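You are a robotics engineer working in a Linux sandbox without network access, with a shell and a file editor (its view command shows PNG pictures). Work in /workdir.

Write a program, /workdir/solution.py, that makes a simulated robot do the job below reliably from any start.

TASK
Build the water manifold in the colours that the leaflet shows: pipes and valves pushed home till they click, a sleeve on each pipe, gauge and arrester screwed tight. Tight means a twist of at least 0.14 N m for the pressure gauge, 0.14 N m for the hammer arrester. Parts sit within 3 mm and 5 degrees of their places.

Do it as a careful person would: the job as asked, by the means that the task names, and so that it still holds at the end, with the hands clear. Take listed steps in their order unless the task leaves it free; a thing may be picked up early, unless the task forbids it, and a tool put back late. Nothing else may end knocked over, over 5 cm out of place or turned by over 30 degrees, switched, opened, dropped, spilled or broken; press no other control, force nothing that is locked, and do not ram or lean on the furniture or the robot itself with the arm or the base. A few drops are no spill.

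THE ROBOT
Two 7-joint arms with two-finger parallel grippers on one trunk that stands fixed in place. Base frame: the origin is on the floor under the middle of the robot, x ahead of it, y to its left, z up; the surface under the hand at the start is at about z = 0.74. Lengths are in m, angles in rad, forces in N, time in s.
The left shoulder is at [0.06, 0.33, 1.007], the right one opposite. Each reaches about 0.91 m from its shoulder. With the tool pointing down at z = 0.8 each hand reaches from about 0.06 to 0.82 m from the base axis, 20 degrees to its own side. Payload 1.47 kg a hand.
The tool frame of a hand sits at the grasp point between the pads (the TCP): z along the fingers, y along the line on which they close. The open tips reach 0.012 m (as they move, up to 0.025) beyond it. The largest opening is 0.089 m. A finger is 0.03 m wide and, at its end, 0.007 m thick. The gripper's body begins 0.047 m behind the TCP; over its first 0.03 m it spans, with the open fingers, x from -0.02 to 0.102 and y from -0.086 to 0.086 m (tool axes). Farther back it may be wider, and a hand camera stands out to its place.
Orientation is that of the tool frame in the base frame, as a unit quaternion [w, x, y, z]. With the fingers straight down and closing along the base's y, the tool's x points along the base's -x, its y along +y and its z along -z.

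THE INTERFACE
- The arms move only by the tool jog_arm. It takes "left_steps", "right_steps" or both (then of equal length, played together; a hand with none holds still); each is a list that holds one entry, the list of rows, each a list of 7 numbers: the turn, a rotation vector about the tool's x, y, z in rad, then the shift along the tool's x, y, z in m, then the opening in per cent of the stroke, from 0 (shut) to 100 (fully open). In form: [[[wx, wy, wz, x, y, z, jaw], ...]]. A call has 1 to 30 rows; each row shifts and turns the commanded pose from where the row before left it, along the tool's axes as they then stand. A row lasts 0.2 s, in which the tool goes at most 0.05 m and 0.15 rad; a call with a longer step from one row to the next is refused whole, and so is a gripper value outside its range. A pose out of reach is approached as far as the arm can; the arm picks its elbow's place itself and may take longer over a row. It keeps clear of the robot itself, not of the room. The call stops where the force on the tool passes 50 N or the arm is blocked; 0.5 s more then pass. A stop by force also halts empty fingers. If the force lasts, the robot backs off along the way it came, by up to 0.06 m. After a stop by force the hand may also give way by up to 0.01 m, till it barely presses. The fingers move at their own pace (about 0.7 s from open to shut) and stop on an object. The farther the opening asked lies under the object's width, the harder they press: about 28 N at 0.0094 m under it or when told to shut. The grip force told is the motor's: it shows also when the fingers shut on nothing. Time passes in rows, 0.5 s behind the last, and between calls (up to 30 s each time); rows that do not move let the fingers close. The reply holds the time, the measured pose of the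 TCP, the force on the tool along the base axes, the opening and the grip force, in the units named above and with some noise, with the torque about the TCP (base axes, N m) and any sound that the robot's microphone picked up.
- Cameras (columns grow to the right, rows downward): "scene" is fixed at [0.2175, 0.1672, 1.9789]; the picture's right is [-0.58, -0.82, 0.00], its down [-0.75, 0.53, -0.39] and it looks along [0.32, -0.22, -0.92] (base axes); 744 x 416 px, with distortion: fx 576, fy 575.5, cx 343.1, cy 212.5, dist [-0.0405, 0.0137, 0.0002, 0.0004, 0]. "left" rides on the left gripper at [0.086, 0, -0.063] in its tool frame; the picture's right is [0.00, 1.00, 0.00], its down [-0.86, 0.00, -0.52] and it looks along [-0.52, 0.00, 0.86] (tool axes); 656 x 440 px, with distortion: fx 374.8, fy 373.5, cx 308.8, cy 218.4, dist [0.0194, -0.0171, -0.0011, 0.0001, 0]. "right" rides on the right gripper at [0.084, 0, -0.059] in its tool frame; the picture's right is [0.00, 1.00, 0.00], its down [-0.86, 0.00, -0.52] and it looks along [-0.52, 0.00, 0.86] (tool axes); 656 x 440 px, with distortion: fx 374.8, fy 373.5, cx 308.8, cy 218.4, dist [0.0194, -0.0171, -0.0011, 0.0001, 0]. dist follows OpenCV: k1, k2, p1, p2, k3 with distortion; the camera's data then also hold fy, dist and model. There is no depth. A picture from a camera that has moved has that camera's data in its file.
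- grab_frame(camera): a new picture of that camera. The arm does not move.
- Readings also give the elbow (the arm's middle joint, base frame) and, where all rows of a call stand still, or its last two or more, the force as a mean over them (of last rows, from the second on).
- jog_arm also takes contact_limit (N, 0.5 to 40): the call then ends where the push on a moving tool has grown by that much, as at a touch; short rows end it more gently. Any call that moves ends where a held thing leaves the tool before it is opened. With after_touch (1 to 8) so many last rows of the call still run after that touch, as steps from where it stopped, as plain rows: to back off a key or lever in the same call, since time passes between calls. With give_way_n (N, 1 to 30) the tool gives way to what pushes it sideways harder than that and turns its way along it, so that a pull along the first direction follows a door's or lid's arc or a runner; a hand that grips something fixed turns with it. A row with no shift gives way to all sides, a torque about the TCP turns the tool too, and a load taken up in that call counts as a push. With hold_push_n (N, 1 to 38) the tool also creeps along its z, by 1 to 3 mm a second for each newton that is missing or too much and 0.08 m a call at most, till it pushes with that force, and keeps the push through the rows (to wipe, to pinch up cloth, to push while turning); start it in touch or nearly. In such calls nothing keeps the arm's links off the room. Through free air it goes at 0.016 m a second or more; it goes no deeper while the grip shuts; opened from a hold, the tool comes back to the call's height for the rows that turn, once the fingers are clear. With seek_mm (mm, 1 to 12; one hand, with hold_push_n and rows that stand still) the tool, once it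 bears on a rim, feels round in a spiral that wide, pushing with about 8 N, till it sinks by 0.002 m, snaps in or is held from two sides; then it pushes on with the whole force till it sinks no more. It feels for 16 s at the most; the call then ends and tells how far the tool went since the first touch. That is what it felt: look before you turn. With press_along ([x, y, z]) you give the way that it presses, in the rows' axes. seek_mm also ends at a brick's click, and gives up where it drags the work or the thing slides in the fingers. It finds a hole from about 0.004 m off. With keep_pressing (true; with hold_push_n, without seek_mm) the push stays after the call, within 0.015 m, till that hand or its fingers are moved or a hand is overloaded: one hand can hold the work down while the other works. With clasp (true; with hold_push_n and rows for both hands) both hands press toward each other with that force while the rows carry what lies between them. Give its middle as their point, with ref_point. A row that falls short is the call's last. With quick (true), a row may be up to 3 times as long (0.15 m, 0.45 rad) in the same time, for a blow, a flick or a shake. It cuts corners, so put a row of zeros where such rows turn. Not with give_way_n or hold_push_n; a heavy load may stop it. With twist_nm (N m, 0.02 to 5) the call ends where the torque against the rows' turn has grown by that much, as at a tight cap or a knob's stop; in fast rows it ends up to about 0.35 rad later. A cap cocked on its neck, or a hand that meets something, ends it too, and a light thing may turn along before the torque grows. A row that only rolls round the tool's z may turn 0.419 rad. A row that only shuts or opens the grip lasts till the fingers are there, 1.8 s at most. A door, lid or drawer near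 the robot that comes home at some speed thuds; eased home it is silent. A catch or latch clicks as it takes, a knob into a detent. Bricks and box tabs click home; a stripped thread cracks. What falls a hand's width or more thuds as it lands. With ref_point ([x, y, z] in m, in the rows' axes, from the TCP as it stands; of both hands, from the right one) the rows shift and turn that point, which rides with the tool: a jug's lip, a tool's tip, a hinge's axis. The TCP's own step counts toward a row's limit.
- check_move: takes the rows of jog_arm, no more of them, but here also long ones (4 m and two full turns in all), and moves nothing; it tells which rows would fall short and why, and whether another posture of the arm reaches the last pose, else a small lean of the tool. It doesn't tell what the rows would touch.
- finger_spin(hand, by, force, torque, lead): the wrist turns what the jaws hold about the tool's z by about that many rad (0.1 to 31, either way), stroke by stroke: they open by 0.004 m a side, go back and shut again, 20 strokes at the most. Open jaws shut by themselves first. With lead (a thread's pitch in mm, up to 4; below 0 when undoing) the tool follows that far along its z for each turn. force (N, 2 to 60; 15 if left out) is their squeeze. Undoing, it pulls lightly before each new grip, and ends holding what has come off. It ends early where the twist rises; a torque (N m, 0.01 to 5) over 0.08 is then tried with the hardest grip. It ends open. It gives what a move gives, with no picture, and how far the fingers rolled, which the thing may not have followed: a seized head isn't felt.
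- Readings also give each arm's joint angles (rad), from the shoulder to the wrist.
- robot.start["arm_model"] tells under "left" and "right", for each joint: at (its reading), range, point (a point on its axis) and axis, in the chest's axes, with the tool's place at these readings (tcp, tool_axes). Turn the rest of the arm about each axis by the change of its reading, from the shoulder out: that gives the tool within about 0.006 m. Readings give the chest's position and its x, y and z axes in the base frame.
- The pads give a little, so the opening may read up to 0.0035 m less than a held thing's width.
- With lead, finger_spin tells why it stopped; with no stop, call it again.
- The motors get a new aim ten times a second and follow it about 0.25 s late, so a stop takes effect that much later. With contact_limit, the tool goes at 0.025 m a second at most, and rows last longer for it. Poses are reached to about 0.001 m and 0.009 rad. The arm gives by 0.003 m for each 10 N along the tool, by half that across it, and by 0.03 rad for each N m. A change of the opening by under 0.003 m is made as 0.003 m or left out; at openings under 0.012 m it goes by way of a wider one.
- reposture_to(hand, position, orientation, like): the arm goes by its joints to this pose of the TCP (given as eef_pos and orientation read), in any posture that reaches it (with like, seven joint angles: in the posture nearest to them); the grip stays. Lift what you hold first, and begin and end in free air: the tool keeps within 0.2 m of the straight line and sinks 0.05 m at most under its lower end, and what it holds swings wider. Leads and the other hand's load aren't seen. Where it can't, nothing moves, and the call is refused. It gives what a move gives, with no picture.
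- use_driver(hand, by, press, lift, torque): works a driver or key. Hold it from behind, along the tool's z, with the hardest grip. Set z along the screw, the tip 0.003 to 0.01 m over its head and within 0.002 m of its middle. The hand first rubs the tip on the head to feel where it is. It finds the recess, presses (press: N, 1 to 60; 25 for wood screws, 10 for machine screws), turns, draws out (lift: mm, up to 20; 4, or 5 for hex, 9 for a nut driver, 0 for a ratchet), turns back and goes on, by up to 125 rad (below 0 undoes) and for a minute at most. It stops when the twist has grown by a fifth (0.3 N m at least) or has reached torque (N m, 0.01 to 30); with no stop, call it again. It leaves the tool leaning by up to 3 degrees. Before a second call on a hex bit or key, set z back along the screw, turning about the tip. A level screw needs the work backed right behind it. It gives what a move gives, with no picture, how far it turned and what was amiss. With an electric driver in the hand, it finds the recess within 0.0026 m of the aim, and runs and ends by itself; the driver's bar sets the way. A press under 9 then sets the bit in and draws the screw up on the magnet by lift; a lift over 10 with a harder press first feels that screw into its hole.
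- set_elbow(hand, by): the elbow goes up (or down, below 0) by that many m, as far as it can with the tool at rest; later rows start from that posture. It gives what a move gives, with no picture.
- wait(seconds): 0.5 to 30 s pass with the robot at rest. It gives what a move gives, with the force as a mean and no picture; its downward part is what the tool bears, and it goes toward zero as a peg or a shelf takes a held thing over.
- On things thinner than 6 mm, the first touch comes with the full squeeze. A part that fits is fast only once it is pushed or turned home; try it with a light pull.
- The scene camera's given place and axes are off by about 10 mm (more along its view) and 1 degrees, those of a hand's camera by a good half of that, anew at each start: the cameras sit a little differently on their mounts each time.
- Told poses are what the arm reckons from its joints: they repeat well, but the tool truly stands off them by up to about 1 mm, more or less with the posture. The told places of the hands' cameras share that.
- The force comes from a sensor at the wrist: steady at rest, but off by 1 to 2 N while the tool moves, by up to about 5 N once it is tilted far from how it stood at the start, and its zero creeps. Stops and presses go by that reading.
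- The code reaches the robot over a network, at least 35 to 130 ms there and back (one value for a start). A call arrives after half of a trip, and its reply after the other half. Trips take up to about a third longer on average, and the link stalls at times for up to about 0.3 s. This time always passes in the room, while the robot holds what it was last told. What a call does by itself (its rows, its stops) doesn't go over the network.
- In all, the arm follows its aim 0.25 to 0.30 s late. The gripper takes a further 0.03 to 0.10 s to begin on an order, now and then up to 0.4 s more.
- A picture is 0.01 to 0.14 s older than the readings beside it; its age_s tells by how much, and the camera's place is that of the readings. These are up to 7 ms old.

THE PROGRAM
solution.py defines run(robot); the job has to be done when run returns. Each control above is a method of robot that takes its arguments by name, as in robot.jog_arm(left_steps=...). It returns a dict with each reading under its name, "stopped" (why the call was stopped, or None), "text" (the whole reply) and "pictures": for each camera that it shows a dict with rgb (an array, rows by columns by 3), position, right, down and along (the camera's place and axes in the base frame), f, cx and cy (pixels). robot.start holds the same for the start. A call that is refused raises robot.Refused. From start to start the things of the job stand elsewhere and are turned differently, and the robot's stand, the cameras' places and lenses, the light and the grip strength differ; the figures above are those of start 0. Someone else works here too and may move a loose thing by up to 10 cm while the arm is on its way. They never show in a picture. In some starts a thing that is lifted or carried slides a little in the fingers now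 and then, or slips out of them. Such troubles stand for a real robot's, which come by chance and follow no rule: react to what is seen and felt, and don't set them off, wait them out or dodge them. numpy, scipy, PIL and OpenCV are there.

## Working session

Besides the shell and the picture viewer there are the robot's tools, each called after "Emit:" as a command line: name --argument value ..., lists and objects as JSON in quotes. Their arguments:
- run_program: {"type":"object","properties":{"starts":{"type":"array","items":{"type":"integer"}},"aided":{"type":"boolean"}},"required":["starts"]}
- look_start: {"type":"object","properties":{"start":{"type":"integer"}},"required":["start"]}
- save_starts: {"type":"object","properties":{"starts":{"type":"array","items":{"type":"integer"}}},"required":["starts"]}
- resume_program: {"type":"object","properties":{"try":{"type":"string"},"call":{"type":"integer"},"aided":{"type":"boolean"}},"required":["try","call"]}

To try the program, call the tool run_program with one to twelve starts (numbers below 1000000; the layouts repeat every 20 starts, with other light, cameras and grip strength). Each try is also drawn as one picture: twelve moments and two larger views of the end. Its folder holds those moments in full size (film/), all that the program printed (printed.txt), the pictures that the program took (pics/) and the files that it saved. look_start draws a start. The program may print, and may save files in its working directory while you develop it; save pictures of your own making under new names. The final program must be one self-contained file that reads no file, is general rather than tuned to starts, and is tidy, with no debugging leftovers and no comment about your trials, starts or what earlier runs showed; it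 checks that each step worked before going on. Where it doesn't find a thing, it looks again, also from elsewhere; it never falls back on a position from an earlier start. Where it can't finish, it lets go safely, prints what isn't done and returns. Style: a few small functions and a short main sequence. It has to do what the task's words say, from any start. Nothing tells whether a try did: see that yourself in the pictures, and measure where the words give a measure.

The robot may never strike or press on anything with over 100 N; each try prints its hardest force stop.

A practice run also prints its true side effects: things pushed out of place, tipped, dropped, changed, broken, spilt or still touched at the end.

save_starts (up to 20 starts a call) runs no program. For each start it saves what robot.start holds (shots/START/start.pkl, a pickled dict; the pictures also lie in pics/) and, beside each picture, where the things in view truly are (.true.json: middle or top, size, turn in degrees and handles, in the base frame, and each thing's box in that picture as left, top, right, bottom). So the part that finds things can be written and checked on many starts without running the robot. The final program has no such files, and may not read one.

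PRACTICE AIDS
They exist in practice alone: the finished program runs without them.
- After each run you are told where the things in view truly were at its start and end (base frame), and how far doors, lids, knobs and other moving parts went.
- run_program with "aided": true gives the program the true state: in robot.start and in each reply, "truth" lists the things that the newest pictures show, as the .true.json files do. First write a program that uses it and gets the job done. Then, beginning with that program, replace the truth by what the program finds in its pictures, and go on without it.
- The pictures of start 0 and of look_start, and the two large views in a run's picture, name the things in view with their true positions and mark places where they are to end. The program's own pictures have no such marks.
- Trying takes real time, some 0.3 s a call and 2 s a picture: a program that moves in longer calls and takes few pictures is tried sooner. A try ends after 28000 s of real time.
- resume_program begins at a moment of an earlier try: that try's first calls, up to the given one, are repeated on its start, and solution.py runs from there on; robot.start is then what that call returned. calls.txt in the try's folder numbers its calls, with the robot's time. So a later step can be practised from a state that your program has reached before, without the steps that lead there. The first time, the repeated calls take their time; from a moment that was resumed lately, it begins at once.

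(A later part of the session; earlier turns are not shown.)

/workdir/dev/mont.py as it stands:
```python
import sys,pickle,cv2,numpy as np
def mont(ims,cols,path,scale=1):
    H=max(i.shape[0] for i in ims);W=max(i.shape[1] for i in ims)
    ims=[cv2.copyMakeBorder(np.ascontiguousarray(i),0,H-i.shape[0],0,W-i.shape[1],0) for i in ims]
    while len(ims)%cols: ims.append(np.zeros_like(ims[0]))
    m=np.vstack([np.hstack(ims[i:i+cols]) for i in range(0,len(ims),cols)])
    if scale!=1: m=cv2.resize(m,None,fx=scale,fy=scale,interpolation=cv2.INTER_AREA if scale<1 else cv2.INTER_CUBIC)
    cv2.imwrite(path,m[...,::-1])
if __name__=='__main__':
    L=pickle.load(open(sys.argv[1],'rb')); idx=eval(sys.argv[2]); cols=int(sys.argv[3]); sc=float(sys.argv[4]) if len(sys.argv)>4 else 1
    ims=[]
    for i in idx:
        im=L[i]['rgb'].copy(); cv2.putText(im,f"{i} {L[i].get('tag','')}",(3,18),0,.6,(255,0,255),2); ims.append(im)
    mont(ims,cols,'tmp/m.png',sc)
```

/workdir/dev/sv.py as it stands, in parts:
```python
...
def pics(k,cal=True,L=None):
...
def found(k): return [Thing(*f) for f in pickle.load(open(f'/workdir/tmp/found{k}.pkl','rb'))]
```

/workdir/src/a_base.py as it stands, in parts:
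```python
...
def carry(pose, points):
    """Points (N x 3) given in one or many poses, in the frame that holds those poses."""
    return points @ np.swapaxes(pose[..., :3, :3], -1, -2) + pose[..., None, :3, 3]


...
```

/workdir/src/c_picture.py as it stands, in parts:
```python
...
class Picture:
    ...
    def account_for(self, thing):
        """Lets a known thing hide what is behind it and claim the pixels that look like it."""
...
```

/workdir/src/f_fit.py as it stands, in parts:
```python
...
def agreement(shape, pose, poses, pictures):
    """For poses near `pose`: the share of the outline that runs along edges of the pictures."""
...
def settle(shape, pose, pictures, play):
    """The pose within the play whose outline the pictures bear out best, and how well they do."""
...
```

```bash
cd /workdir; cat src/i_plan.py src/j_skills.py
```

```text
# ---------------------------------------------------------------- choosing grasps and moves

# Where along its axis a part may be taken (mm): the best place standing, the best lying, and others.
HEIGHTS = {"pipe": (20, 0, -20), "sleeve": (0, 0), "valve": (12, 0, 27), "gauge": (0, 0, -20),
           "arrester": (32, 5, -12, -42)}
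LEANS = np.array([0, 10, -10, 20, -20, 30, -30, 45, -45, 60, -60]) * RAD
RELEASE = 0.01

Grasps = namedtuple("Grasps", "grip width opening cost style")
Move = namedtuple("Move", "cost arm grip width opening pick put place final")


def standing(thing, pose):
    return pose[2, 2] > 0.97 or (thing.kind == "sleeve" and pose[2, 2] < -0.97)


def spans(thing, grips, margin):
    """Where, along the closing line, the part begins and ends between the pads; and how far it reaches back."""
    points = carry(np.linalg.inv(grips), thing.shape.skin[0][::3, :3])
    inside = (np.abs(points[..., 0]) < 0.015 + margin) & (points[..., 2] < 0.024 + margin)
    return (np.where(inside, points[..., 1], 1).min(1), np.where(inside, points[..., 1], -1).max(1),
            np.where(np.abs(points[..., 0]) < 0.025, points[..., 2], 0).min(1))


def grasps(thing, pose):
    """Ways to close the fingers, on a level line, across the part's axis."""
    heights, on_end = np.array(HEIGHTS[thing.kind]) / 1000, abs(pose[2, 2]) > 0.97
    round_ = on_end and thing.kind != "valve"
    offsets = np.arange(0, 360, 15) if round_ else (0, 20, -20, 90, 160, 180, 200, 270) if on_end else (0, 180, 90, 270)
    yaw, lean, height, depth = (grid.ravel() for grid in np.meshgrid(
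        np.array(offsets) * RAD, LEANS, np.unique(heights), (0.016,) if standing(thing, pose) else (0.016, 0.023)))
    pads = carry(pose, along(2, height))
    tools = leaning(heading(pose[:3, 0 if on_end else 2]) + yaw, lean, pads) @ frame(along(2, -depth))
    floor = carry(pose, thing.shape.corners)[:, 2].min()
    lift = np.maximum(0, max(floor, TABLE) + 0.0018 - (tools[:, 2, 3] - 0.0246 * np.cos(lean) - 0.015 * np.abs(np.sin(lean))))
    grips = np.linalg.inv(pose) @ raised(tools, lift)
    (low, high, back), (firm_low, firm_high, _) = spans(thing, grips, 0.002), spans(thing, grips, -0.001)
    grips, widths = grips @ frame(along(1, (low + high) / 2)), high - low
    grips = grips @ frame(along(2, 0.0246 - finger_reach(np.clip(widths, 0, STROKE))))
    best = heights[0] * np.sign(pose[2, 2]) if standing(thing, pose) else heights[1]
    costs = 12 * np.abs(height - best) + 40 * (depth - 0.016) + 15 * lift + 0.4 * lean ** 2
    styles = np.unique(np.column_stack([yaw * (not round_), lean, height, depth]), axis=0, return_inverse=True)[1].ravel()
    endwise = np.abs(grips[:, 2, 1]) > 0.5
    costs += endwise * (0.5 + 2 * np.abs(lean))
    keep = (back > -0.04) & (widths > 0) & (widths < np.minimum(firm_high - firm_low + 0.004, 0.073)) & ~(endwise & (height != 0))
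    return Grasps(np.tile(grips[keep], (2, 1, 1)), np.tile(widths[keep], 2), np.add.outer((0.016, 0.007), widths[keep]).ravel(),
                  np.add.outer((0, 0.8), costs[keep]).ravel(), np.tile(styles[keep], 2))


class Planner:
    """Finds the moves that bring one part from where it is into its socket."""

    def __init__(self, arms, thing, room, whim=0.0):
        self.arms, self.thing, self.room, self.whim = arms, thing, room, whim

    def picks(self, pose):
        """For each arm, the best grasp of each style that it can take, and the postures for them."""
        options = grasps(self.thing, pose)
        for arm in self.arms:
            costs, joints = self.room.rate(arm, pose @ options.grip, options.opening, options.width)
            costs += options.cost + self.whim * DICE.random(len(costs))
            order = np.argsort(costs)[:np.isfinite(costs).sum()]
            best = order[np.unique(options.style[order], return_index=True)[1]]
            yield arm, Grasps(*(column[best] for column in options._replace(cost=costs))), joints[best]

    def ease_of_taking(self, pose):
        return min(options.cost.min(initial=np.inf) for _, options, _ in self.picks(pose))

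    def put_aside(self, arm):
        """The best move that puts what the arm holds on the bench."""
        picks = [(arm, Grasps(arm.grip[None], *np.array([[arm.opening], [arm.opening], [0], [0]])), arm.joints[None])]
        move = min((self.best_move(picks, partial(places_for, spot), False) for spot in self.room.spots(arm.pose[1, 3], 8)
                    for places_for in (self.stood_at, self.laid_at)), key=lambda move: move.cost)
        if np.isinf(move.cost):
            raise Setback("there is no place to put it")
        return move

    def best_move(self, picks, places_for, final):
        """The cheapest pair of a grasp and one of the places that `places_for` gives for it."""
        best = Move(np.inf, *[None] * 8)
        for arm, options, joints in picks:
            places, extra = places_for(options.grip)
            some = np.argsort(options.cost + extra)[:min(20, np.isfinite(extra).sum())]
            if len(some):
                places = np.broadcast_to(places, (len(extra), *places.shape[-3:]))[some]
                widths = np.repeat(options.width[some], places.shape[1])
                costs, puts = self.room.rate(arm, (places @ options.grip[some, None]).reshape(-1, 4, 4), widths + RELEASE, widths)
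                costs += np.repeat((options.cost + extra)[some], places.shape[1]) + self.whim * DICE.random(len(costs))
                k = costs.argmin()
                g = some[k // places.shape[1]]
                if costs[k] < best.cost:
                    best = Move(costs[k], arm, options.grip[g], options.width[g], options.opening[g], joints[g], puts[k],
                                places.reshape(-1, 4, 4)[k], final)
        return best

    def upright(self, place, grips, yaws):
        """The part standing at a place, turned by the yaws; how far the tool leans there."""
        flip = (grips[:, 2, 2] > 0) * (self.thing.kind == "sleeve")
        places = (place @ frame(turn=along(2, yaws))) @ frame(turn=along(0, np.pi * flip))[:, None]
        return places, np.arccos(np.clip(-(places[:, 0] @ grips)[:, 2, 2], -1, 1))

    def in_socket(self, grips):
        kind = self.thing.kind
        places, lean = self.upright(seat(self.thing, FITS[kind][1]), grips, np.arange(0, 1 if kind == "valve" else 360, 20) * RAD)
        extra = np.where(lean < (2 if kind in SCREWED else 47) * RAD, 2.5 * lean ** 2, np.inf)
        if kind == "valve":
            extra += np.where(np.abs(grips[:, 1, 1]) > 0.9, 0.25 * (grips[:, 0, 0] > 0), np.inf)
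        return places, extra

    def stood_at(self, spot, grips):
        place = frame(spot - self.thing.shape.corners[:, 2].min() * UP)
        places, lean = self.upright(place, grips, np.arange(0, 360, 30) * RAD)
        return places, np.where(lean < 68 * RAD, 0.3 * lean ** 2, np.inf)

    def laid_at(self, spot, grips):
        """The part lying at a spot with the fingers closing on a level line."""
        up = unit(grips[:, :3, 2] * (-1, -1, 0) + 1e-6 * grips[:, :3, 0] * (1, 1, 0))
        lying = frame(turn=turn_of(np.stack([np.broadcast_to(UP, up.shape), np.cross(up, UP), up], 1)))
        lying = raised(lying, -carry(lying, self.thing.shape.corners)[..., 2].min(1))
        return frame(spot, along(2, np.arange(0, 360, 45) * RAD)) @ lying[:, None], np.zeros(len(grips))

    def plan(self, pose, stops=2, may_fit=True):
        """The first move of the best way, with at most so many stops on the bench; its cost is that of the whole way."""
        picks = list(self.picks(pose))
        best = self.best_move(picks if may_fit else [], self.in_socket, True)
        for places_for, further in ((self.stood_at, 0), (self.laid_at, 1))[:stops]:
            if best.cost > 2.5 + 3 * further:
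                spots = self.room.spots(self.thing.socket.pose[1, 3])
                moves = sorted((self.best_move(picks, partial(places_for, spot), False) for spot in spots), key=lambda move: move.cost)
                for move in moves[:3]:
                    if move.cost + 1.5 < best.cost:
                        total = move.cost + 1.2 + self.plan(move.place, further).cost
                        best = move._replace(cost=total) if total < best.cost else best
        return best


def seat(thing, height):
    """The part's pose over its socket, with its middle so high over the bench."""
    place = thing.home.copy()
    place[:3, 3] = *thing.socket.pose[:2, 3], TABLE + height
    return place


# ---------------------------------------------------------------- handling one part

LIKELY = 0.42


def look_around(arm, things):
    """A new picture in which the things are accounted for."""
    picture = arm.look()
    for thing in things:
        picture.account_for(thing)
    return picture


def confirm(arm, thing, others, trust=0.0):
    """Looks whether a loose part is where it is thought to be; tells by how much its pose had to be changed."""
    picture, before = look_around(arm, others), thing.pose
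    turn = 0.15 * (thing.kind == "valve") if abs(before[2, 2]) > 0.97 else 0.05
    ways_up = [before] + [before @ OVER] * (thing.kind == "pipe" and before[2, 3] < TABLE + 0.05)
    play = np.diag([0.003, 0.003, 0, 0, 0, turn])
    pose, likeness = max((settle(thing.shape, pose, [picture], play) for pose in ways_up), key=lambda fit: fit[1])
    if likeness < LIKELY - trust:
        raise Setback("it is not where it was")
    thing.pose = pose if likeness > LIKELY else before
    return np.abs(carry(thing.pose, thing.shape.corners) - carry(before, thing.shape.corners)).max()


def measure_grip(arm, picture):
    """Sees how the part sits in the fingers, where it may have slid or swung; tells whether that could be made out."""
    thing, (x, y, z) = arm.held, picture.tool[:3, :3].T
    expected = picture.tool @ np.linalg.inv(arm.grip)
    lever = expected[:3, 3] - carry(picture.tool, along(2, [0.016]))[0]
    play = np.array([[*0.0015 * x, 0, 0, 0], [*0.0004 * y, 0, 0, 0], [*0.001 * z, 0, 0, 0],
                     [*0.01 * np.cross(y, lever), *0.01 * y],
                     [0, 0, 0, *0.04 * (thing.kind == "valve") * expected[:3, 2]], np.zeros(6)])
    firm = settle(thing.shape, expected, [picture], play)
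    slid = settle(thing.shape, expected, [picture], play * np.array([[3], [1], [4], [6], [3], [0]]))
    pose, likeness = slid if slid[1] > firm[1] + 0.1 else firm
    thing.pose = pose if likeness > LIKELY else expected
    arm.grip = np.linalg.inv(thing.pose) @ picture.tool
    picture.account_for(thing)
    return likeness > LIKELY


def take(thing, move, others, trust):
    """Looks at a part and lifts it, unless it lies otherwise than the move was planned for."""
    arm = move.arm
    arm.set_jaw(STROKE)
    planned = thing.pose
    hover(arm, Room([*others, thing]), planned @ move.grip, move.pick, 0.06)
    if confirm(arm, thing, others, trust) > 0.006:
        return False
    arm.jaw = move.opening
    arm.move(thing.pose @ np.linalg.inv(planned) @ arm.aim, pause=4)
    if not arm.feel_down(thing.pose @ move.grip, slowly=0):
        raise Setback("the fingers met something")
    arm.set_jaw(0)
    if not move.width - 0.005 < arm.opening < move.width + 0.004:
        arm.set_jaw(move.opening)
        raise Setback("the fingers did not close on it")
    arm.held, arm.grip = thing, np.linalg.inv(thing.pose) @ arm.pose
    rise(arm, Room(others), 0.02)
    return True


def let_go(arm, others):
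    thing, arm.held = arm.held, None
    thing.pose = arm.pose @ np.linalg.inv(arm.grip)
    arm.set_jaw(min(STROKE, arm.opening + RELEASE))
    rise(arm, Room([*others, thing]), 0.06)
    arm.set_jaw(STROKE)


def set_down(move, others):
    """Puts the held part on the bench."""
    arm, thing = move.arm, move.arm.held
    hover(arm, Room(others), move.place @ arm.grip, move.put, 0.015)
    measure_grip(arm, look_around(arm, others))
    arm.feel_down(raised(move.place @ arm.grip, -0.012), slowly=0.018)
    let_go(arm, others)
    thing.pose = frame((*thing.pose[:2, 3], move.place[2, 3]), turn_of(move.place))


def sight_socket(arm, posture, room, others):
    """Looks at the held part and, past it, at its socket."""
    thing = arm.held
    tool = seat(thing, FITS[thing.kind][0]) @ arm.grip
    hover(arm, room, frame(-0.03 * unit(tool[:3, 0] * (1, 1, 0))) @ tool, posture, 0.015)
    picture = look_around(arm, others)
    made_out = measure_grip(arm, picture)
    pose, likeness = settle(thing.socket.shape, thing.socket.pose, [picture], np.diag([0.0012, 0.0012, 0, 0, 0, 0]))
    if likeness > LIKELY:
        thing.socket.pose = pose
    return made_out


def insert(move, others, trust):
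    """Lowers the held part into its socket as far as it goes freely."""
    arm, thing, room = move.arm, move.arm.held, Room(others)
    mouth, bottom, _ = FITS[thing.kind]
    thing.home[:3, :3] = move.place[:3, :3]
    if not sight_socket(arm, move.put, room, others) and not trust:
        raise Setback("it sits badly in the fingers")
    tool = seat(thing, mouth) @ arm.grip
    inside = raised(tool, max(bottom - mouth, -0.008))
    hover(arm, room, tool, move.put, 0.012)
    arm.told = ""
    arm.feel_down(inside)
    if arm.pose[2, 3] > inside[2, 3] + 0.0025:
        arm.seek_hole()
    if arm.pose[2, 3] > inside[2, 3] + 0.0025:
        raise Setback("it does not go into its socket")
    arm.feel_down(raised(arm.aim, min(0, tool[2, 3] + bottom - mouth - arm.aim[2, 3])), slowly=0)


def screw_tight(arm):
    """Turns the held part in, stroke by stroke; tells whether it got tight."""
    thing, arm.held = arm.held, None
    for _ in range(4):
        arm.call("finger_spin", hand=arm.hand, by=31, lead=1.41, torque=0.22)
        if "rose to the torque" in arm.told or "shut on nothing" in arm.told:
            break
    arm.aim, arm.jaw, arm.held = arm.pose, arm.opening, thing
    return "rose to the torque" in arm.told


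def fit(move, others, trust):
    """Puts the held part into its socket and lets go. Pipes and valves then still have to be pressed home."""
    arm, thing = move.arm, move.arm.held
    insert(move, others, trust)
    tight = thing.kind in SCREWED and screw_tight(arm)
    let_go(arm, others)
    thing.pose = seat(thing, FITS[thing.kind][2])
    thing.fitted = tight or thing.kind == "sleeve" or "snap" in arm.told
    if thing.kind in SCREWED and not tight:
        raise Setback("it did not get tight")
    if not thing.fitted:
        confirm(arm, thing, others, trust)


def is_seated(thing):
    """Whether a part that is pushed on stands in its socket, a valve with its handle to the front."""
    askew = np.linalg.norm(turn_of(np.linalg.inv(thing.home) @ thing.pose)) * (thing.kind == "valve")
    return (thing.kind not in SCREWED and thing.is_due() and thing.pose[2, 2] > 0.97 and askew < 2.5 * RAD
            and gap(thing.pose, seat(thing, FITS[thing.kind][2])) < 0.006)


def pressing(arms, room, points):
    """The cost, arm, tool's pose and posture with which the shut finger tips best stand on each of the points."""
    yaw, lean = (grid.ravel() for grid in np.meshgrid(np.arange(0, 360, 15) * RAD, np.array([0, 12, 24, -12]) * RAD))
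    tips = frame(np.column_stack([0.015 * np.sign(lean), 0 * lean, 0 * lean - finger_reach(0)]))
    tools, choices = [leaning(yaw, lean, point) @ tips for point in points], []
    for arm in arms:
        costs, postures = zip(*(room.rate(arm, poses, 0, 0) for poses in tools))
        costs = np.max(costs, axis=0) + 10 * np.abs(lean) + 0.3 * np.linalg.norm(postures[0] - arm.joints, axis=1)
        choices += [(costs.min(), arm, tools[0][costs.argmin()], postures[0][costs.argmin()])]
    return min(choices, key=lambda choice: choice[0])


def touch(arm, room, tool, posture):
    """Sets the shut finger tips on a part; gives the pose from which they came down."""
    hover(arm, room, tool, posture, 0.02)
    above, arm.told = arm.aim, ""
    arm.set_jaw(0)
    if arm.feel_down(raised(tool, -0.005)) or gap(arm.pose, tool) > 0.005:
        raise Setback("the fingers did not meet its top")
    return above


def press_home(arm, room, tool, posture):
    above = touch(arm, room, tool, posture)
    arm.bear_down(42)
    arm.move(above, 0.01)
    if "snap" not in arm.told:
        raise Setback("it did not click")


def draw_out(arm, room, tool, posture, shift):
    """Slides a part that can't be gripped over the bench, with the finger tips on top of it."""
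    touch(arm, room, tool, posture)
    arm.bear_down(6)
    arm.move(frame(shift) @ arm.aim, 0.004, contact_limit=20)
    rise(arm, room, 0.06)
```

```bash
cd /workdir; cat src/k_job.py; cat dev/t_log.py dev/lv.py dev/build.py
```

```text
# ---------------------------------------------------------------- the leaflet

# In the leaflet's drawing of the finished manifold (half mm to the right and up): its left, right, lowest and
# highest corner, and the sleeves on each bar from the inlet end on.
CORNERS = np.array([(62, 68, 1), (261, 86, 1), (233, 36, 1), (124, 186, 1)])
SLEEVES = {"red": ((123, 135, 1), (153.5, 129, 1), (184, 123, 1)),
           "blue": ((107.5, 109, 1), (138.5, 103.5, 1), (169.5, 97.5, 1))}
HUES = {"red": -3, "orange": 17, "yellow": 45, "green": 130, "blue": 222}


def read_sleeves(picture, leaflet):
    """The colours of the sleeves on each bar, or None where the picture doesn't show the drawing well."""
    face = np.dstack(np.broadcast_arrays(*on_leaflet(*np.meshgrid(np.arange(-80, 80, 0.5), np.arange(-5, 110, 0.5)))))
    pixels = np.float32(picture.project(carry(leaflet.pose, face / 1000))[0])
    sheet = cv2.remap(np.float32(picture.rgb) + 1, pixels, None, cv2.INTER_LINEAR, borderMode=cv2.BORDER_REPLICATE)
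    sheet = cv2.cvtColor(np.float32(cv2.blur(sheet, (3, 3)) / np.percentile(sheet, 75, axis=(0, 1))), cv2.COLOR_RGB2HSV)
    ink = cv2.morphologyEx(np.uint8((sheet[..., 1] > 0.25) | (sheet[..., 2] < 0.55)), cv2.MORPH_OPEN, np.ones((3, 3)))
    blots = cv2.connectedComponents(ink)[1]
    drawing = np.argwhere(blots == blots[76, 160])[:, ::-1]
    corners = [drawing[np.argsort(drawing @ way)[-6:]].mean(0) for way in ((-1, -0.5), (1, 0.3), (0.3, -1), (0, 1))]
    warp, misses = np.linalg.lstsq(CORNERS, corners, rcond=None)[:2]
    if misses.sum() > 6 or np.abs(warp[:2] - np.eye(2)).max() > 0.12:
        return None

    def colour(spot):
        hue, saturation, _ = sheet[tuple(np.int32(np.round(spot @ warp))[::-1])]
        return min(HUES, key=lambda name: abs((hue - HUES[name] + 180) % 360 - 180)) if saturation > 0.18 else "white"

    return {bar: [colour(spot) for spot in spots] for bar, spots in SLEEVES.items()}


def list_parts(board, sleeves):
    """The parts in the leaflet's order, each with its socket and the part that has to be there before it."""
    def part(kind, colour, socket, needs=None):
        thing = Thing(kind, colour)
        thing.home, thing.socket, thing.needs = board.pose.copy(), socket, needs
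        return thing

    def on_board(kind, bar, y):
        return Thing(kind, bar if kind == "port" else None, board.pose @ frame((BARS[bar] / 1000, y / 1000, 0)))

    gauge = part("gauge", None, on_board("thread", "blue", THREAD))
    arrester = part("arrester", None, on_board("thread", "red", THREAD), gauge)
    pipes = [part("pipe", bar, on_board("port", bar, y)) for bar in BARS for y in PORTS]
    stubs = [Thing("pipe", pipe.colour, seat(pipe, FITS["pipe"][2])) for pipe in pipes]
    rings = [part("sleeve", *facts) for facts in zip(sleeves["red"] + sleeves["blue"], stubs, pipes)]
    valves = [part("valve", stub.colour, stub, ring) for stub, ring in zip(stubs, rings)]
    return [gauge, arrester, *pipes, *rings, *valves]


# ---------------------------------------------------------------- the job

# Views of the left half of the bench: the point looked at (x, y), the tool's yaw and lean (degrees).
VIEWS = np.array([(0.45, 0.38, 0, 25), (0.76, 0.38, 0, 38), (0.74, 0.10, -25, 45), (0.48, 0.08, -70, 31),
                  (0.52, 0.22, 40, 3), (0.66, 0.28, 20, 60)])
PLAINEST_FIRST = ("board", "leaflet", "rack", "pipe", "gauge", "arrester", "valve", "sleeve")


def viewing(target, yaw, lean, distance):
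    """The tool's poses from which its camera sees the target a little above the picture's middle."""
    return leaning(yaw, lean, target) @ frame((-0.086, 0, 0.063) - np.multiply.outer(distance, unit([-0.39, 0, 0.92])))


class Job:
    """The arms, what is known of the bench, and the steps of the job."""

    def __init__(self, robot):
        self.arms = [Arm(robot, hand) for hand in ("left", "right")]
        self.board, self.leaflet, self.rack = self.things = [Thing(kind) for kind in PLAINEST_FIRST[:3]]
        self.parts, self.pictures = [], []
        self.upset, self.setbacks = True, 0

    def others(self, *things):
        return [other for other in self.things + self.parts if other not in things and other.pose is not None]

    def room(self, *without):
        """The free room; till the parts are listed, they may stand anywhere."""
        return Room(self.others(*without), 0.0 if self.parts else 0.105)

    def park(self, but=None):
        for arm in self.arms:
            if arm is not but and np.abs(arm.joints - arm.rest).max() > 0.05:
                travel(arm, self.room(arm.held), arm.rest)

    def photograph(self):
        """Takes pictures of the whole bench, each time from somewhat other places."""
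        spread, self.pictures, room = bool(self.pictures) * np.array([0.04, 0.05, 25, 8]), [], self.room()
        for arm in self.arms:
            self.park(but=arm)
            arm.set_jaw(STROKE)
            x, y, yaw, lean = ((VIEWS + spread * DICE.uniform(-1, 1, VIEWS.shape)) * (1, arm.side, arm.side * RAD, RAD)).T
            postures, strain = arm.chain.solve(viewing(np.column_stack([x, y, 0 * x + TABLE]), yaw, lean, 0.42))
            own = []
            for posture in postures[np.isfinite(strain) & (room.leeway(arm, postures) > 0.015)]:
                travel(arm, room, posture)
                own.append(arm.look())
            if arm.bench_colour is None:
                calibrate(arm, own)
            self.pictures += own

    def seek(self, things):
        """Finds things in the newest pictures. Board, leaflet and rack are otherwise taken to be where they were."""
        things = sorted(things, key=lambda thing: (PLAINEST_FIRST.index(thing.kind), thing.colour == "white"))
        before = [thing.pose for thing in things]
        for thing in things:
            thing.pose = None
        for thing, pose in zip(things, before):
            locate(thing, self.pictures, self.others(thing))
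            if thing.pose is None and thing in self.things:
                thing.pose = pose

    def survey(self):
        """Seeks whatever is missing or is no longer where it was."""
        self.photograph()
        self.seek([thing for thing in self.things + self.parts
                   if thing.pose is None or (not thing.fitted and thing.match(self.pictures) < 0.1)])

    def read_leaflet(self):
        """Reads the sleeves' colours from close by, till two views agree."""
        target = carry(self.leaflet.pose, np.array([on_leaflet(0, 50)]) / 1000)[0]
        yaw, lean, distance = DICE.uniform((-0.5, 0.9, 0.22), (0.5, 1.15, 0.34), (60, 3)).T
        room, views, readings = self.room(), [], []
        for arm in self.arms:
            costs, postures = room.rate(arm, viewing(target, yaw, lean, distance), STROKE, STROKE)
            costs += 10 * distance + np.where(room.leeway(arm, postures) > 0.02, 0, np.inf)
            views += [(cost, arm, posture) for cost, posture in zip(costs, postures) if np.isfinite(cost)]
        for _, arm, posture in sorted(views, key=lambda view: view[0])[:6]:
            self.park(but=arm)
            travel(arm, room, posture)
            reading = read_sleeves(arm.look(), self.leaflet)
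            if reading and reading in readings:
                return reading
            readings.append(reading)
        self.leaflet.pose = None
        raise Setback("the leaflet could not be read")

    def take_stock(self):
        """Lists and finds the parts, and gives those that are alike to their sockets from left to right."""
        if any(thing.pose is None for thing in self.things):
            raise Setback("board, leaflet or rack not found")
        self.parts = list_parts(self.board, self.read_leaflet())
        self.seek(self.parts)
        for sort in {(part.kind, part.colour) for part in self.parts}:
            alike = [part for part in self.parts if (part.kind, part.colour) == sort and part.pose is not None]
            poses = sorted((part.pose for part in alike), key=lambda pose: pose[1, 3])
            for part, pose in zip(sorted(alike, key=lambda part: part.socket.pose[1, 3]), poses):
                part.pose = pose

    def planner(self, part, things):
        return Planner(self.arms, part, Room(things), 0.3 * self.setbacks)

    def hemmed_in_later(self, part):
        """Whether the parts that are fitted before it will make it much harder to take."""
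        earlier = [Thing(other.kind, other.colour, seat(other, FITS[other.kind][2]))
                   for other in self.parts[:self.parts.index(part)]]
        now, later = (self.planner(part, self.others(part) + more).ease_of_taking(part.pose)
                      for more in ([], earlier))
        return later > min(now + 0.7, 2.5)

    def next_move(self, part, may_fit):
        """The next move for the part, or else one that takes a neighbour out of its way."""
        near = sorted((other for other in self.others() if other in self.parts and not other.fitted
                       and gap(other.pose, part.pose) < 0.13), key=lambda other: gap(other.pose, part.pose))
        for thing in near:
            move = self.planner(thing, self.others(thing)).plan(thing.pose, may_fit=may_fit and thing is part)
            if np.isfinite(move.cost):
                return thing, move
            if thing is part and np.isinf(self.planner(part, self.others(*near)).ease_of_taking(part.pose)):
                break
        return part, None

    def slide_free(self, part):
        """Slides a part along itself to where a hand can take it."""
        planner, best = self.planner(part, self.others(part)), (np.inf,)
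        for distance, turn in itertools.product((0.03, 0.06, 0.09, 0.12), np.arange(0, 360, 45) * RAD):
            shift = frame(turn=(heading(part.pose[:3, 2]) + turn) * UP)[:3, 0] * distance
            shifts = np.linspace(0, 1, 9)[:, None] * shift
            swept = planner.room.distance(carry(frame(shifts) @ part.pose, part.shape.skin[0][::5, :3])).min(1)
            if np.all(swept >= min(swept[0], 0)) and on_bench(part.top + 2 * shift):
                cost, *choice = pressing(self.arms, planner.room, part.top + shifts)
                cost += planner.ease_of_taking(frame(shift) @ part.pose) + 5 * distance + 3 * abs(np.sin(turn))
                best = min(best, (cost, *choice, shift), key=lambda option: option[0])
        if np.isinf(best[0]):
            raise Setback("no hand can take it")
        _, arm, tool, posture, shift = best
        self.park(but=arm)
        draw_out(arm, self.room(), tool, posture, shift)
        part.pose = None
        self.survey()

    def carry_out(self, thing, move):
        """Takes a part and puts it into its socket or on the bench; tells whether it was taken."""
        others, trust = self.others(thing), 0.1 * (self.setbacks // 2)
        self.park(but=move.arm)
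        if not take(thing, move, others, trust):
            return False
        if move.final:
            fit(move, others, trust)
        else:
            set_down(move, others)
            confirm(move.arm, thing, others, trust)
        return True

    def finish(self, part):
        """Makes a part that stands in its socket click home."""
        if part.kind != "sleeve":
            cost, arm, tool, posture = pressing(self.arms, self.room(part), [part.top])
            if np.isinf(cost):
                raise Setback("no hand can press it")
            self.park(but=arm)
            press_home(arm, self.room(), tool, posture)
        part.pose, part.fitted = seat(part, FITS[part.kind][2]), True

    def work_on(self, part, may_fit=True):
        """Fits a part, or only moves it to a free spot."""
        try:
            for _ in range(12):
                if part.pose is None:
                    raise Setback("it was not found")
                if is_seated(part):
                    return self.finish(part)
                thing, move = self.next_move(part, may_fit)
                if move is None:
                    self.slide_free(part)
                elif self.carry_out(thing, move) and thing is part and (part.fitted or not may_fit):
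                    return
            raise Setback("it takes too many moves")
        except Setback:
            part.pose = None
            raise

    def empty_hands(self):
        """Lifts the hands clear and puts down what they hold."""
        for arm in self.arms:
            others = self.others(arm.held)
            rise(arm, Room(others))
            if arm.held:
                set_down(self.planner(arm.held, others).put_aside(arm), others)

    def attempt(self, name, step, *arguments, tries=8):
        """Does a step; after each setback it empties the hands, looks at the whole bench and begins anew."""
        for self.setbacks in range(tries):
            try:
                if self.upset:
                    self.empty_hands()
                    self.survey()
                    self.upset = False
                return step(*arguments)
            except Setback as setback:
                self.upset = True
                print(f"{name}: {setback}")

    def withdraw(self):
        self.upset = False
        self.attempt("withdrawing", lambda: (self.empty_hands(), self.park()), tries=3)


def run(robot):
    job = Job(robot)
    job.attempt("taking stock", job.take_stock)
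    for part in job.parts:
        if part.pose is not None and job.hemmed_in_later(part):
            job.attempt(part, job.work_on, part, False, tries=3)
    for part in job.parts:
        if part.is_due():
            job.attempt(part, job.work_on, part)
    job.withdraw()
    missing = [str(part) for part in job.parts if not part.fitted] if job.parts else ["any part"]
    print("Not fitted: " + ", ".join(missing) if missing else "The manifold is built.")
import pickle, time, traceback
LOG, _JOB, _N = [], [], [0, 0.0]
def _state():
    return [(t.kind, t.colour, None if t.pose is None else t.pose.copy(), t.fitted) for t in _JOB[0].things] if _JOB else []
def note(what, **k): LOG.append(dict(what=what, n=_N[0], t=_N[1], **k))
class _Robot:
    def __init__(s, r): s.r, s.start, s.Refused = r, r.start, r.Refused
    def __getattr__(s, name):
        def f(**k):
            try: rep = getattr(s.r, name)(**k)
            except s.r.Refused as e:
                _N[0] += 1; note('refused', name=name, args=k, text=str(e)); raise
            _N[0] += 1; _N[1] = rep.get('time', _N[1])
            note('call', name=name, args=k, rep={a: b for a, b in rep.items() if a != 'pictures'})
            return rep
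        return f
_P = Picture.__init__
def _pi(s, shot, arm):
    _P(s, shot, arm); s.no = len(LOG)
    note('pic', shot=dict(shot, rgb=None), png=cv2.imencode('.png', shot['rgb'])[1].tobytes(), pose=arm.pose, opening=arm.opening, hand=arm.hand)
Picture.__init__ = _pi
_J = Job.__init__
def _ji(s, robot): _J(s, robot); _JOB[:] = [s]
Job.__init__ = _ji
def _brief(x):
    if isinstance(x, Thing): return str(x)
    if isinstance(x, Arm): return x.hand
    if isinstance(x, Move): return x._replace(arm=x.arm and x.arm.hand)._asdict()
    if isinstance(x, (np.ndarray, float, int, bool, str, dict, np.floating, np.bool_)) or x is None: return x
    if isinstance(x, tuple): return [_brief(y) for y in x]
    return type(x).__name__
def _extra():
    j = _JOB[0]
    return dict(state=_state(), arms={a.hand: dict(grip=a.grip, held=a.held and j.things.index(a.held), pose=a.pose, mount=a.mount_error, bench=a.bench_colour) for a in j.arms},
                sockets=[p.socket.pose.copy() for p in j.parts], cpu=time.process_time())
def _wrap(f, name):
    def g(*a, **k):
        note('in', name=name, args=[_brief(x) for x in a], **_extra())
        try: r = f(*a, **k)
        except Exception as e:
            note('exc', name=name, text=repr(e), **_extra()); raise
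        note('out', name=name, res=_brief(r), **_extra()); return r
    return g
for _n in 'confirm measure_grip take let_go set_down sight_socket insert press_on_top screw_tight fit snap_home check_seat'.split():
    if _n in globals(): globals()[_n] = _wrap(globals()[_n], _n)
for _n in 'survey read_leaflet next_move recover work_on'.split():
    if hasattr(Job, _n): setattr(Job, _n, _wrap(getattr(Job, _n), _n))
_run = run
def run(robot):
    note('start', rep={a: b for a, b in robot.start.items() if a != 'pictures'})
    try: _run(_Robot(robot))
    except Exception: print(traceback.format_exc()[-900:])
    finally:
        note('end', **_extra()); pickle.dump(LOG, open('log.pkl', 'wb'))
"""log viewer: python3 lv.py RUN START [from to] """
from sv import *
import sys,re
np.set_printoptions(precision=3,suppress=True,linewidth=220)
class Log:
    def __init__(s,run,k):
        s.L=pickle.load(open(glob.glob(f'/workdir/runs/{int(run):03d}_start{k}/log.pkl')[0],'rb')); s.k=k
    def ctx(s,i): return next(e for e in s.L[i:] if 'arms' in e and e['arms'][s.L[i].get('hand','left')]['bench'] is not None)
    def pic(s,i):
        e=s.L[i]; a=s.ctx(i)['arms'][e['hand']]
        arm=types.SimpleNamespace(hand=e['hand'],mount_error=a['mount'],bench_colour=a['bench'],held=None,pose=e['pose'],opening=e['opening'])
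        return Picture(dict(e['shot'],rgb=cv2.imdecode(np.frombuffer(e['png'],np.uint8),1)),arm)
    def things(s,i):
        e=next(e for e in s.L[i:] if 'state' in e); T=[]
        for k,c,p,f in e['state']: T.append(Thing(k,c,p)); T[-1].fitted=f
        return T
    def pics(s,a=0,b=None): return [i for i,e in enumerate(s.L) if e['what']=='pic' and a<=e['n']<=(b or 1e9)]
    def truth(s,i):
        for e in s.L[i::-1]:
            if e['what']=='call' and e['name']=='grab_frame': return e['rep'].get('truth')
    def show(s,a=0,b=1e9,calls=True):
        for i,e in enumerate(s.L):
            if not a<=e['n']<=b: continue
            w=e['what']
            if w=='call' and calls and e['name']!='grab_frame':
                A,r=e['args'],e['rep']; h=A.get('hand') or ('left' if 'left_steps' in A else 'right')
                o={k:v for k,v in A.items() if k not in('hand','left_steps','right_steps','position','orientation','like','press_along')}
                x=''
                if e['name']=='jog_arm':
                    R=np.array(A[h+'_steps'][0]); x=f"{len(R)}r {np.round(R[:,3:6].sum(0)*1000,1)}"
                    if not R[:,:6].any() and not o and r['stopped'] is None and s.L[i+1].get('name')=='grab_frame': continue
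                q=r[h+'_orientation']; M=Rotation.from_quat([*q[1:],q[0]]).as_matrix()
                t=' | '.join(l for l in r['text'].split('\n') if not re.match(r'(time|left.|right.|chest|picture|stops so|stopped: None)',l))[:160]
                print(e['n'],f"{e['t']:.0f}s",h[0],e['name'][:3],x,o or '',np.round(np.array(r[h+'_eef_pos'])*1000,1),f"y{np.degrees(np.arctan2(-M[0,1],M[1,1])):.0f} l{np.degrees(np.arctan2(M[2,0],-M[2,2])):.0f}",'F',np.round(r[h+'_wrist_force'],0),f"o{r[h+'_opening']*1000:.1f}",t)
            elif w=='pic' and calls: print(e['n'],'  PIC',i)
            elif w=='refused': print(e['n'],'REFUSED',e['text'][:200])
            elif w=='exc' and e['name'] not in('fit','insert','sight_socket'): print(e['n'],'  EXC',e['name'],e['text'])
            elif w=='in' and e['name']=='work_on': print(e['n'],'=====',e['args'][1:])
            elif w=='out' and e['name']=='next_move':
                t,m=e['res']; print(e['n'],'--',t,m['arm'],'final' if m['final'] else f"stop {m['place'][:3,3]} z{m['place'][2,2]:.1f}",f"cost {m['cost']:.1f} w {m['width']*1000:.1f} op {m['opening']*1000:.1f} grip",np.round(m['grip'][:3,3]*1000),np.round(m['grip'][:3,2],2))
            elif w=='out' and e['name'] in('confirm','read_leaflet','screw_tight'): print(e['n'],'  ',e['name'],e['res'])
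    def view(s,idx,cols=2,scale=1,over=True,path='/workdir/tmp/m.png'):
        ims=[]
        for i in idx:
            p=s.pic(i); im=draw(p,s.things(i) if over else []); cv2.putText(im,f"{i} n{s.L[i]['n']}",(3,18),0,.6,(255,0,255),2); ims.append(im)
        mont(ims,cols,path,scale)
if __name__=='__main__':
    a=sys.argv; g=Log(a[1],a[2])
    g.show(int(a[3]),int(a[4])) if len(a)>3 else g.show(calls=False)
import sys,glob
src=''.join(open(f).read() for f in sorted(glob.glob('/workdir/src/*.py')))
for t in sys.argv[1:]: src+='\n'+open(f'/workdir/dev/{t}.py').read()
open('/workdir/solution.py','w').write(src)
```

```bash
cd /workdir; cat dev/kinsim.py dev/fake.py dev/sv.py dev/slog.py dev/det.py dev/acc.py
```

```text
"""whole flow on a kinematic fake robot (no pictures)"""
from sv import *
import sys
import sv; G=vars(sv)
class Bot:
    class Refused(Exception): pass
    def __init__(s,k):
        s.start=pickle.load(open(f'/workdir/shots/{k}/start.pkl','rb')); s.start.setdefault('stopped',None); s.start.setdefault('text','')
        s.ch={h:Chain(s.start,h) for h in('left','right')}; s.q={h:np.array(s.start[h+'_joint angles']) for h in s.ch}; s.op={h:.089 for h in s.ch}; s.width=0; s.n=0; s.short=[]
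    def rep(s,text='',stopped=None):
        s.n+=1; r=dict(stopped=stopped,text=text)
        for h in s.ch:
            T=s.ch[h].forward(s.q[h][None])[0][0]; x,y,z,w=Rotation.from_matrix(T[:3,:3]).as_quat()
            r.update({h+'_orientation':[w,x,y,z],h+'_eef_pos':T[:3,3],h+'_joint angles':s.q[h],h+'_wrist_force':[0,0,0],h+'_opening':s.op[h]})
        return r
    def jog_arm(s,left_steps=None,right_steps=None,**o):
        h='left' if left_steps else 'right'; T=s.ch[h].forward(s.q[h][None])[0][0]
        rows=(left_steps or right_steps)[0]; assert len(rows)<=30
        for r in rows:
            assert np.linalg.norm(r[:3])<=.15 and np.linalg.norm(r[3:6])<=.05
            T=T@frame(r[3:6],r[:3])
        if np.any(np.array(rows)[:,:6]):
            q,ok=s.ch[h].follow(T[None],s.q[h][None],30); s.q[h]=q[0]
            if not ok[0]: s.short.append(T[:3,3])
        s.op[h]=max(rows[-1][6]*.00089,s.width)
        shut=bool(s.op[h]==0)
        return s.rep('snap'*shut,'touch' if shut and o.get('contact_limit')==3 else None)
    def reposture_to(s,hand,like,**k): s.q[hand]=np.array(like); return s.rep()
    def finger_spin(s,**k): return s.rep('rose to the torque')
def lean_of(T): return np.degrees(np.arctan2(T[2,0],-T[2,2]))
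def say(t,m):
    a,b=t.pose@m.grip,m.place@m.grip
    return f"{t.kind[0]}{m.arm.hand[0].upper()}{'F' if m.final else 'S' if abs(m.place[2,2])>.9 else 'L'}({lean_of(a):.0f},{lean_of(b):.0f}){m.cost:.1f}"
def sim(k):
    bot=Bot(k); F=found(k); out=[]; t0=time.time(); TR=Room(found(k)); worst=[9,9]
    def locate_(thing,*a,**kw):
        f=next((f for f in F if (f.kind,f.colour)==(thing.kind,thing.colour)),None)
        if f is None: raise SystemError('lost '+str(thing))
        F.remove(f); thing.pose=f.pose
    def co(s,t,m):
        out.append(say(t,m)); bot.width=m.width-.001; r=CO(s,t,m); bot.width=0; return r
    def fw(arm,room,goal):
        way=FW(arm,room,goal); Q=np.vstack([between(*l,.02) for l in itertools.pairwise(way)])
        worst[0]=min(worst[0],room.leeway(arm,Q).min())
        if not out: worst[1]=min(worst[1],TR.leeway(arm,Q).min())
        return way
    def pr(*a):
        r=PR(*a); len(a[2])==1 and out.append(f"{r[1].hand[0]}{lean_of(r[2]):.0f}"); return r
    def do(arm,room,tool,posture,shift):
        out.append(f'DRAW{np.round(shift,2)}'); t=min(J[0].parts,key=lambda t:np.linalg.norm(t.pose[:2,3]-tool[:2,3])); F.append(Thing(t.kind,t.colour,frame(shift)@t.pose)); DO(arm,room,tool,posture,shift)
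    G.update(draw_out=do,locate=locate_,calibrate=lambda *a:0,confirm=lambda *a,**k:0,measure_grip=lambda *a,**k:True,settle=lambda sh,p,*a,**k:(p,1),look_around=lambda *a:None,find_way=fw,pressing=pr,
             read_sleeves=lambda *a:{'red':['white','yellow','green'],'blue':['white','green','orange']},print=lambda *a:out.append('**'+' '.join(a)+'**'))
    Arm.look=lambda s:None; Thing.match=lambda *a:1; Job.carry_out=co
    try: run(bot)
    except SystemError as e: out.append(str(e))
    finally: sys.stdout.write(f"{k} {time.time()-t0:.0f}s calls {bot.n} leeway {np.round(worst,3)*1000} short {np.round(bot.short,2).tolist()} "+' '.join(out).replace('-0','0')+'\n'); sys.stdout.flush()
CO,FW,PR,DO,JI,J=Job.carry_out,find_way,pressing,draw_out,Job.__init__,[]
def ji(s,r): JI(s,r); J[:]=[s]
Job.__init__=ji
if __name__=='__main__':
    for k in eval(sys.argv[1]): sim(k)
from sv import *
import sys
class Bot:
    class Refused(Exception): pass
    def __init__(s,k): s.start=pickle.load(open(f'/workdir/shots/{k}/start.pkl','rb')); s.start.setdefault('stopped',None); s.start.setdefault('text','')
def job_for(k):
    job=Job(Bot(k)); F=found(k)
    for t,f in zip(job.things,F): t.pose=f.pose
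    F=F[3:]
    def seek(ts):
        for t in ts:
            f=next(f for f in F if (f.kind,f.colour)==(t.kind,t.colour)); F.remove(f); t.pose=f.pose
    job.seek=seek; job.read_leaflet=lambda:{'red':['white','yellow','green'],'blue':['white','green','orange']}
    job.take_stock(); return job
def lean_of(T): return np.degrees(np.arctan2(T[2,0],-T[2,2]))
def say(t,m):
    a,b=t.pose@m.grip,m.place@m.grip
    return f"{t.kind[0]}{m.arm.hand[0].upper()}{'F' if m.final else 'S' if abs(m.place[2,2])>.9 else 'L'}({lean_of(a):.0f},{lean_of(b):.0f}){m.cost:.1f}"
import glob,types,pickle,os,json,time
from slog import *
exec(''.join(open(f).read() for f in sorted(glob.glob('/workdir/src/*.py'))))
np.set_printoptions(precision=2,suppress=True,linewidth=200)
def pics(k,cal=True,L=None):
    L=L or survey(k); arms={h:types.SimpleNamespace(hand=h,mount_error=np.zeros(6),bench_colour=None,held=None) for h in('left','right')}; P=[]
    for e in L:
        a=arms[e['hand']]; a.pose=e['pose']; a.opening=e['opening']; P.append(Picture(e,a))
    if cal:
        C=pickle.load(open('/workdir/tmp/cal.pkl','rb'))
        for h in arms:
            arms[h].mount_error=C[k,h]
            arms[h].bench_colour=np.median(np.vstack([p.rgb[:280:4,::4].reshape(-1,3) for p in P[:12] if p.arm.hand==h]),0)
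    return arms,P
def truth(k): return json.load(open(f'/workdir/shots/{k}/pics/000_scene.true.json'))['things']
from mont import mont
def overlay(p,things,centre,r,s=400,gain=True):
    (px,),(d,)=p.project(np.array([centre])); h=r*375/d; k=s/2/h
    M=np.array([[1/k,0,px[0]-h],[0,1/k,px[1]-h]])
    im=cv2.warpAffine(p.rgb,M,(s,s),flags=cv2.INTER_CUBIC|cv2.WARP_INVERSE_MAP)
    im=np.clip(im/p.arm.bench_colour*(180,170,155),0,255).astype(np.uint8)
    for sh,T in things:
        pts,dirs,m=sh.outline((np.linalg.inv(T)@p.camera)[:3,3])
        if not len(pts): continue
        for u in (p.project(carry(T,pts))[0]-px+h)*k: cv2.circle(im,(int(u[0]*16),int(u[1]*16)),16,(0,255,255),-1,cv2.LINE_AA,4)
    return im
def old(run):
    L=pickle.load(open(f'/workdir/runs/{run}_start0/log.pkl','rb'))
    for e in L: e['pose']=frame(e['p'],turn_of(np.array(e['R']))); e['opening']=e['open']
    arms,P0=pics(0); P=[]
    for e in L:
        a=arms[e['hand']]; a.pose=e['pose']; a.opening=e['opening']; P.append(Picture(e,a)); P[-1].tag=e.get('tag','')
    return P
COL=np.array([(255,0,0),(255,140,0),(150,70,30),(160,140,0),(255,255,0),(0,200,0),(0,60,255),(255,255,255),(170,170,220),(60,0,90),(230,190,150),(60,60,60),(0,0,0)],np.uint8)
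def labels(p):
    e=p.evidence[:-1]; l=COL[e.argmax(0)]; l[e.max(0)<=0]=(110,110,110); l[p.depth<.13]//=2; return l
def draw(p,things,k=1):
    im=cv2.resize(p.rgb,None,fx=k,fy=k,interpolation=2)
    for t in things:
        if t.pose is None: continue
        pts,dirs,m=t.shape.outline((np.linalg.inv(t.pose)@p.camera)[:3,3])
        if len(pts):
            for u in (p.project(carry(t.pose,pts))[0]+.5)*k-.5:
                if abs(u).max()<3000: cv2.circle(im,(int(u[0]*16),int(u[1]*16)),8,(0,255,255),-1,cv2.LINE_AA,4)
    return im
def found(k): return [Thing(*f) for f in pickle.load(open(f'/workdir/tmp/found{k}.pkl','rb'))]
import pickle,cv2,numpy as np,glob
def load(path):
    L=pickle.load(open(path,'rb'))
    for e in L:
        if e.get('png') is not None: e['rgb']=cv2.imdecode(np.frombuffer(e['png'],np.uint8),1)
    return L
def survey(k):
    return load(sorted(glob.glob(f'/workdir/runs/0[01][09]_start{k}/log.pkl'))[-1])
from sv import *
import sys
def es(t,P): return agreement(t.shape,t.pose,t.pose[None],P)[0] if t.pose is not None else -1
def tl(t): return np.degrees(np.arccos(t.pose[2,2].clip(-1,1)))
def detect(k):
    arms,P=pics(k); P=P[:12]; found=[]; out=[]
    for kind,col in [('board',None),('leaflet',None),('rack',None)]+[('pipe',c) for c in('red','blue') for _ in range(3)]+[('gauge',None),('arrester',None)]+[('valve',c) for c in('red','blue') for _ in range(3)]+[('sleeve',c) for c in('green','green','yellow','orange','white','white')]:
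        t=Thing(kind,col); locate(t,P,found); found.append(t)
        if t.pose is None: out.append('MISSING '+kind); continue
        m=t.match(P)
        odd=np.abs(tl(t)-np.array([r[0] for r in KINDS[kind][2]])).min()>.1
        out.append(f'{kind[0]}{m*50+es(t,P)*100:.0f}'+(f'(t{tl(t):.0f})' if odd or (kind=='pipe' and tl(t)>1) else ''))
    out.append('| spur')
    for kind,col in [('gauge',None),('sleeve','orange'),('sleeve','white')]:
        t=Thing(kind,col); locate(t,P,found)
        if t.pose is not None: out.append(f'{kind[0]}{(col or " ")[0]}{t.match(P)*100:.0f}/{es(t,P)*100:.0f}')
    err=[]
    for t in truth(k):
        c=np.array(t['centre']); d=[np.linalg.norm((f.pose@[-.0075*(f.kind=='valve'),0,0,1])[:3]-c) for f in found if f.kind in t['name'] and f.pose is not None]; err.append(min(d+[1])*1000)
    return found,P,' '.join(out),np.array(err)
if __name__=='__main__':
    for k in eval(sys.argv[1]):
        t0=time.time(); found,P,o,err=detect(k); print(k,o,'| err %.1f %.1f %.1f'%(err[:6].max(),err[6:12].max(),err[12:].max()),'%.0fs'%(time.time()-t0),flush=True)
        pickle.dump([(f.kind,f.colour,f.pose) for f in found],open(f'../tmp/found{k}.pkl','wb'))
from lv import *
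NAME={'pipe':'pipe stub','sleeve':'marker sleeve','valve':'shut-off valve'}
def true_of(g,i,kind,pose):
    c=pose[:3,3]-(.0075*pose[:3,0] if kind=='valve' else 0)
    T=[t for t in g.truth(i) or [] if t['name']==NAME.get(kind)]
    if not T: return None
    t=min(T,key=lambda t:np.linalg.norm(np.array(t['centre'])-c)); return t
def err(kind,pose,t,R=np.eye(3)): return np.round((pose[:3,3]-(.0075*pose[:3,0] if kind=='valve' else 0)-t['centre'])@R*1000,1)
def tilt(p): return np.degrees(np.arccos(abs(p[2,2]).clip(0,1)))
if __name__=='__main__':
  for k in eval(sys.argv[2]):
    g=Log(sys.argv[1],k)
    for i,e in enumerate(g.L):
        if e['what']=='in' and e['name']==sys.argv[3]:
            j=next(j for j in range(i+1,len(g.L)) if g.L[j]['what'] in('out','exc') and g.L[j]['name']==e['name']); o=g.L[j]; h=e['args'][0]; tool=o['arms'][h]['pose']
            if e['name']=='confirm':
                idx=[n for n,(a,b) in enumerate(zip(e['state'],o['state'])) if a[2] is not None and (b[2] is None or np.any(a[2]!=b[2]))]
                if not idx: continue
                n=idx[0]; a,b=e['state'][n][2],o['state'][n][2]; R=np.eye(3)
            else:
                n=e['arms'][h]['held']; a,b=(tool@np.linalg.inv(x['arms'][h]['grip']) for x in(e,o)); R=tool[:3,:3]
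            kind=e['state'][n][0]; t=true_of(g,j,kind,a)
            if b is None: b=a*np.nan
            print(k,e['n'],'pic',i+3,h[0],e['state'][n][1],kind,o['what'],f"tilt {tilt(a):.1f}->{tilt(b):.1f}",*(('true',t['tilt'],'prior',err(kind,a,t,R),'after',err(kind,b,t,R)) if t else ('change',np.round((b-a)[:3,3]@R*1000,1))))
```

```bash
cd /workdir/dev; cat > x.py <<'E'
from sv import *
import sys
def off(rack,F):
    p=np.array([carry(np.linalg.inv(rack),f.pose[None,:3,3])[0] for f in F if f.kind=='pipe'])*1000
    m=p.mean(0); return np.array([m[0],abs(m[1])-24])
for k in eval(sys.argv[1]):
    arms,P=pics(k); P=P[:12]; F=found(k); r=F[2]; a=off(r.pose,F)
    for p in P:
        for f in F:
            if f is not r: p.account_for(f)
    t0=time.time()
    pose,l=settle(r.shape,r.pose,P,np.diag([.006,.006,0,0,0,.02]))
    print(k,a,off(pose,F),'%.2f'%l,'%.2f'%agreement(r.shape,r.pose,r.pose[None],P)[0],'%.1fs'%(time.time()-t0),flush=True)
E
export OMP_NUM_THREADS=1; (python3 x.py "[6,0,2,10,14,15,19,7]" > ../tmp/a.txt &  python3 x.py "[1,3,4,5,8,9,11,12]" > ../tmp/b.txt; wait); cat ../tmp/a.txt ../tmp/b.txt
```

```text
6 [ -0.23 -12.08] [-0.24 -0.08] 0.88 0.64 0.4s
0 [-0.07 -1.72] [-0.05  0.23] 0.83 0.75 0.4s
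2 [-0.19 -5.16] [-0.18 -0.1 ] 0.87 0.64 0.4s
10 [-0.13 -2.54] [-0.15 -0.02] 0.87 0.73 0.4s
14 [ 0.09 -0.33] [ 0.08 -0.33] 0.83 0.83 0.4s
15 [-0.08  0.15] [-0.08  0.13] 0.78 0.78 0.4s
19 [-0.28  0.14] [-0.25  0.13] 0.84 0.83 0.4s
7 [ 0.26 -0.06] [ 0.26 -0.08] 0.81 0.81 0.4s
1 [0.36 0.16] [0.32 0.06] 0.83 0.83 0.4s
3 [0.18 0.17] [0.2  0.19] 0.87 0.87 0.4s
4 [-0.15 -0.1 ] [ 0.   -0.04] 0.87 0.87 0.4s
5 [ 0.18 -0.25] [ 0.18 -0.25] 0.83 0.83 0.4s
8 [ 0.39 -0.13] [ 0.37 -0.15] 0.84 0.84 0.4s
9 [-0.43 -0.24] [-0.44 -0.27] 0.82 0.82 0.4s
11 [0.02 0.14] [0.02 0.14] 0.82 0.82 0.4s
12 [-0.07  0.19] [-0.07  0.18] 0.87 0.87 0.4s
```

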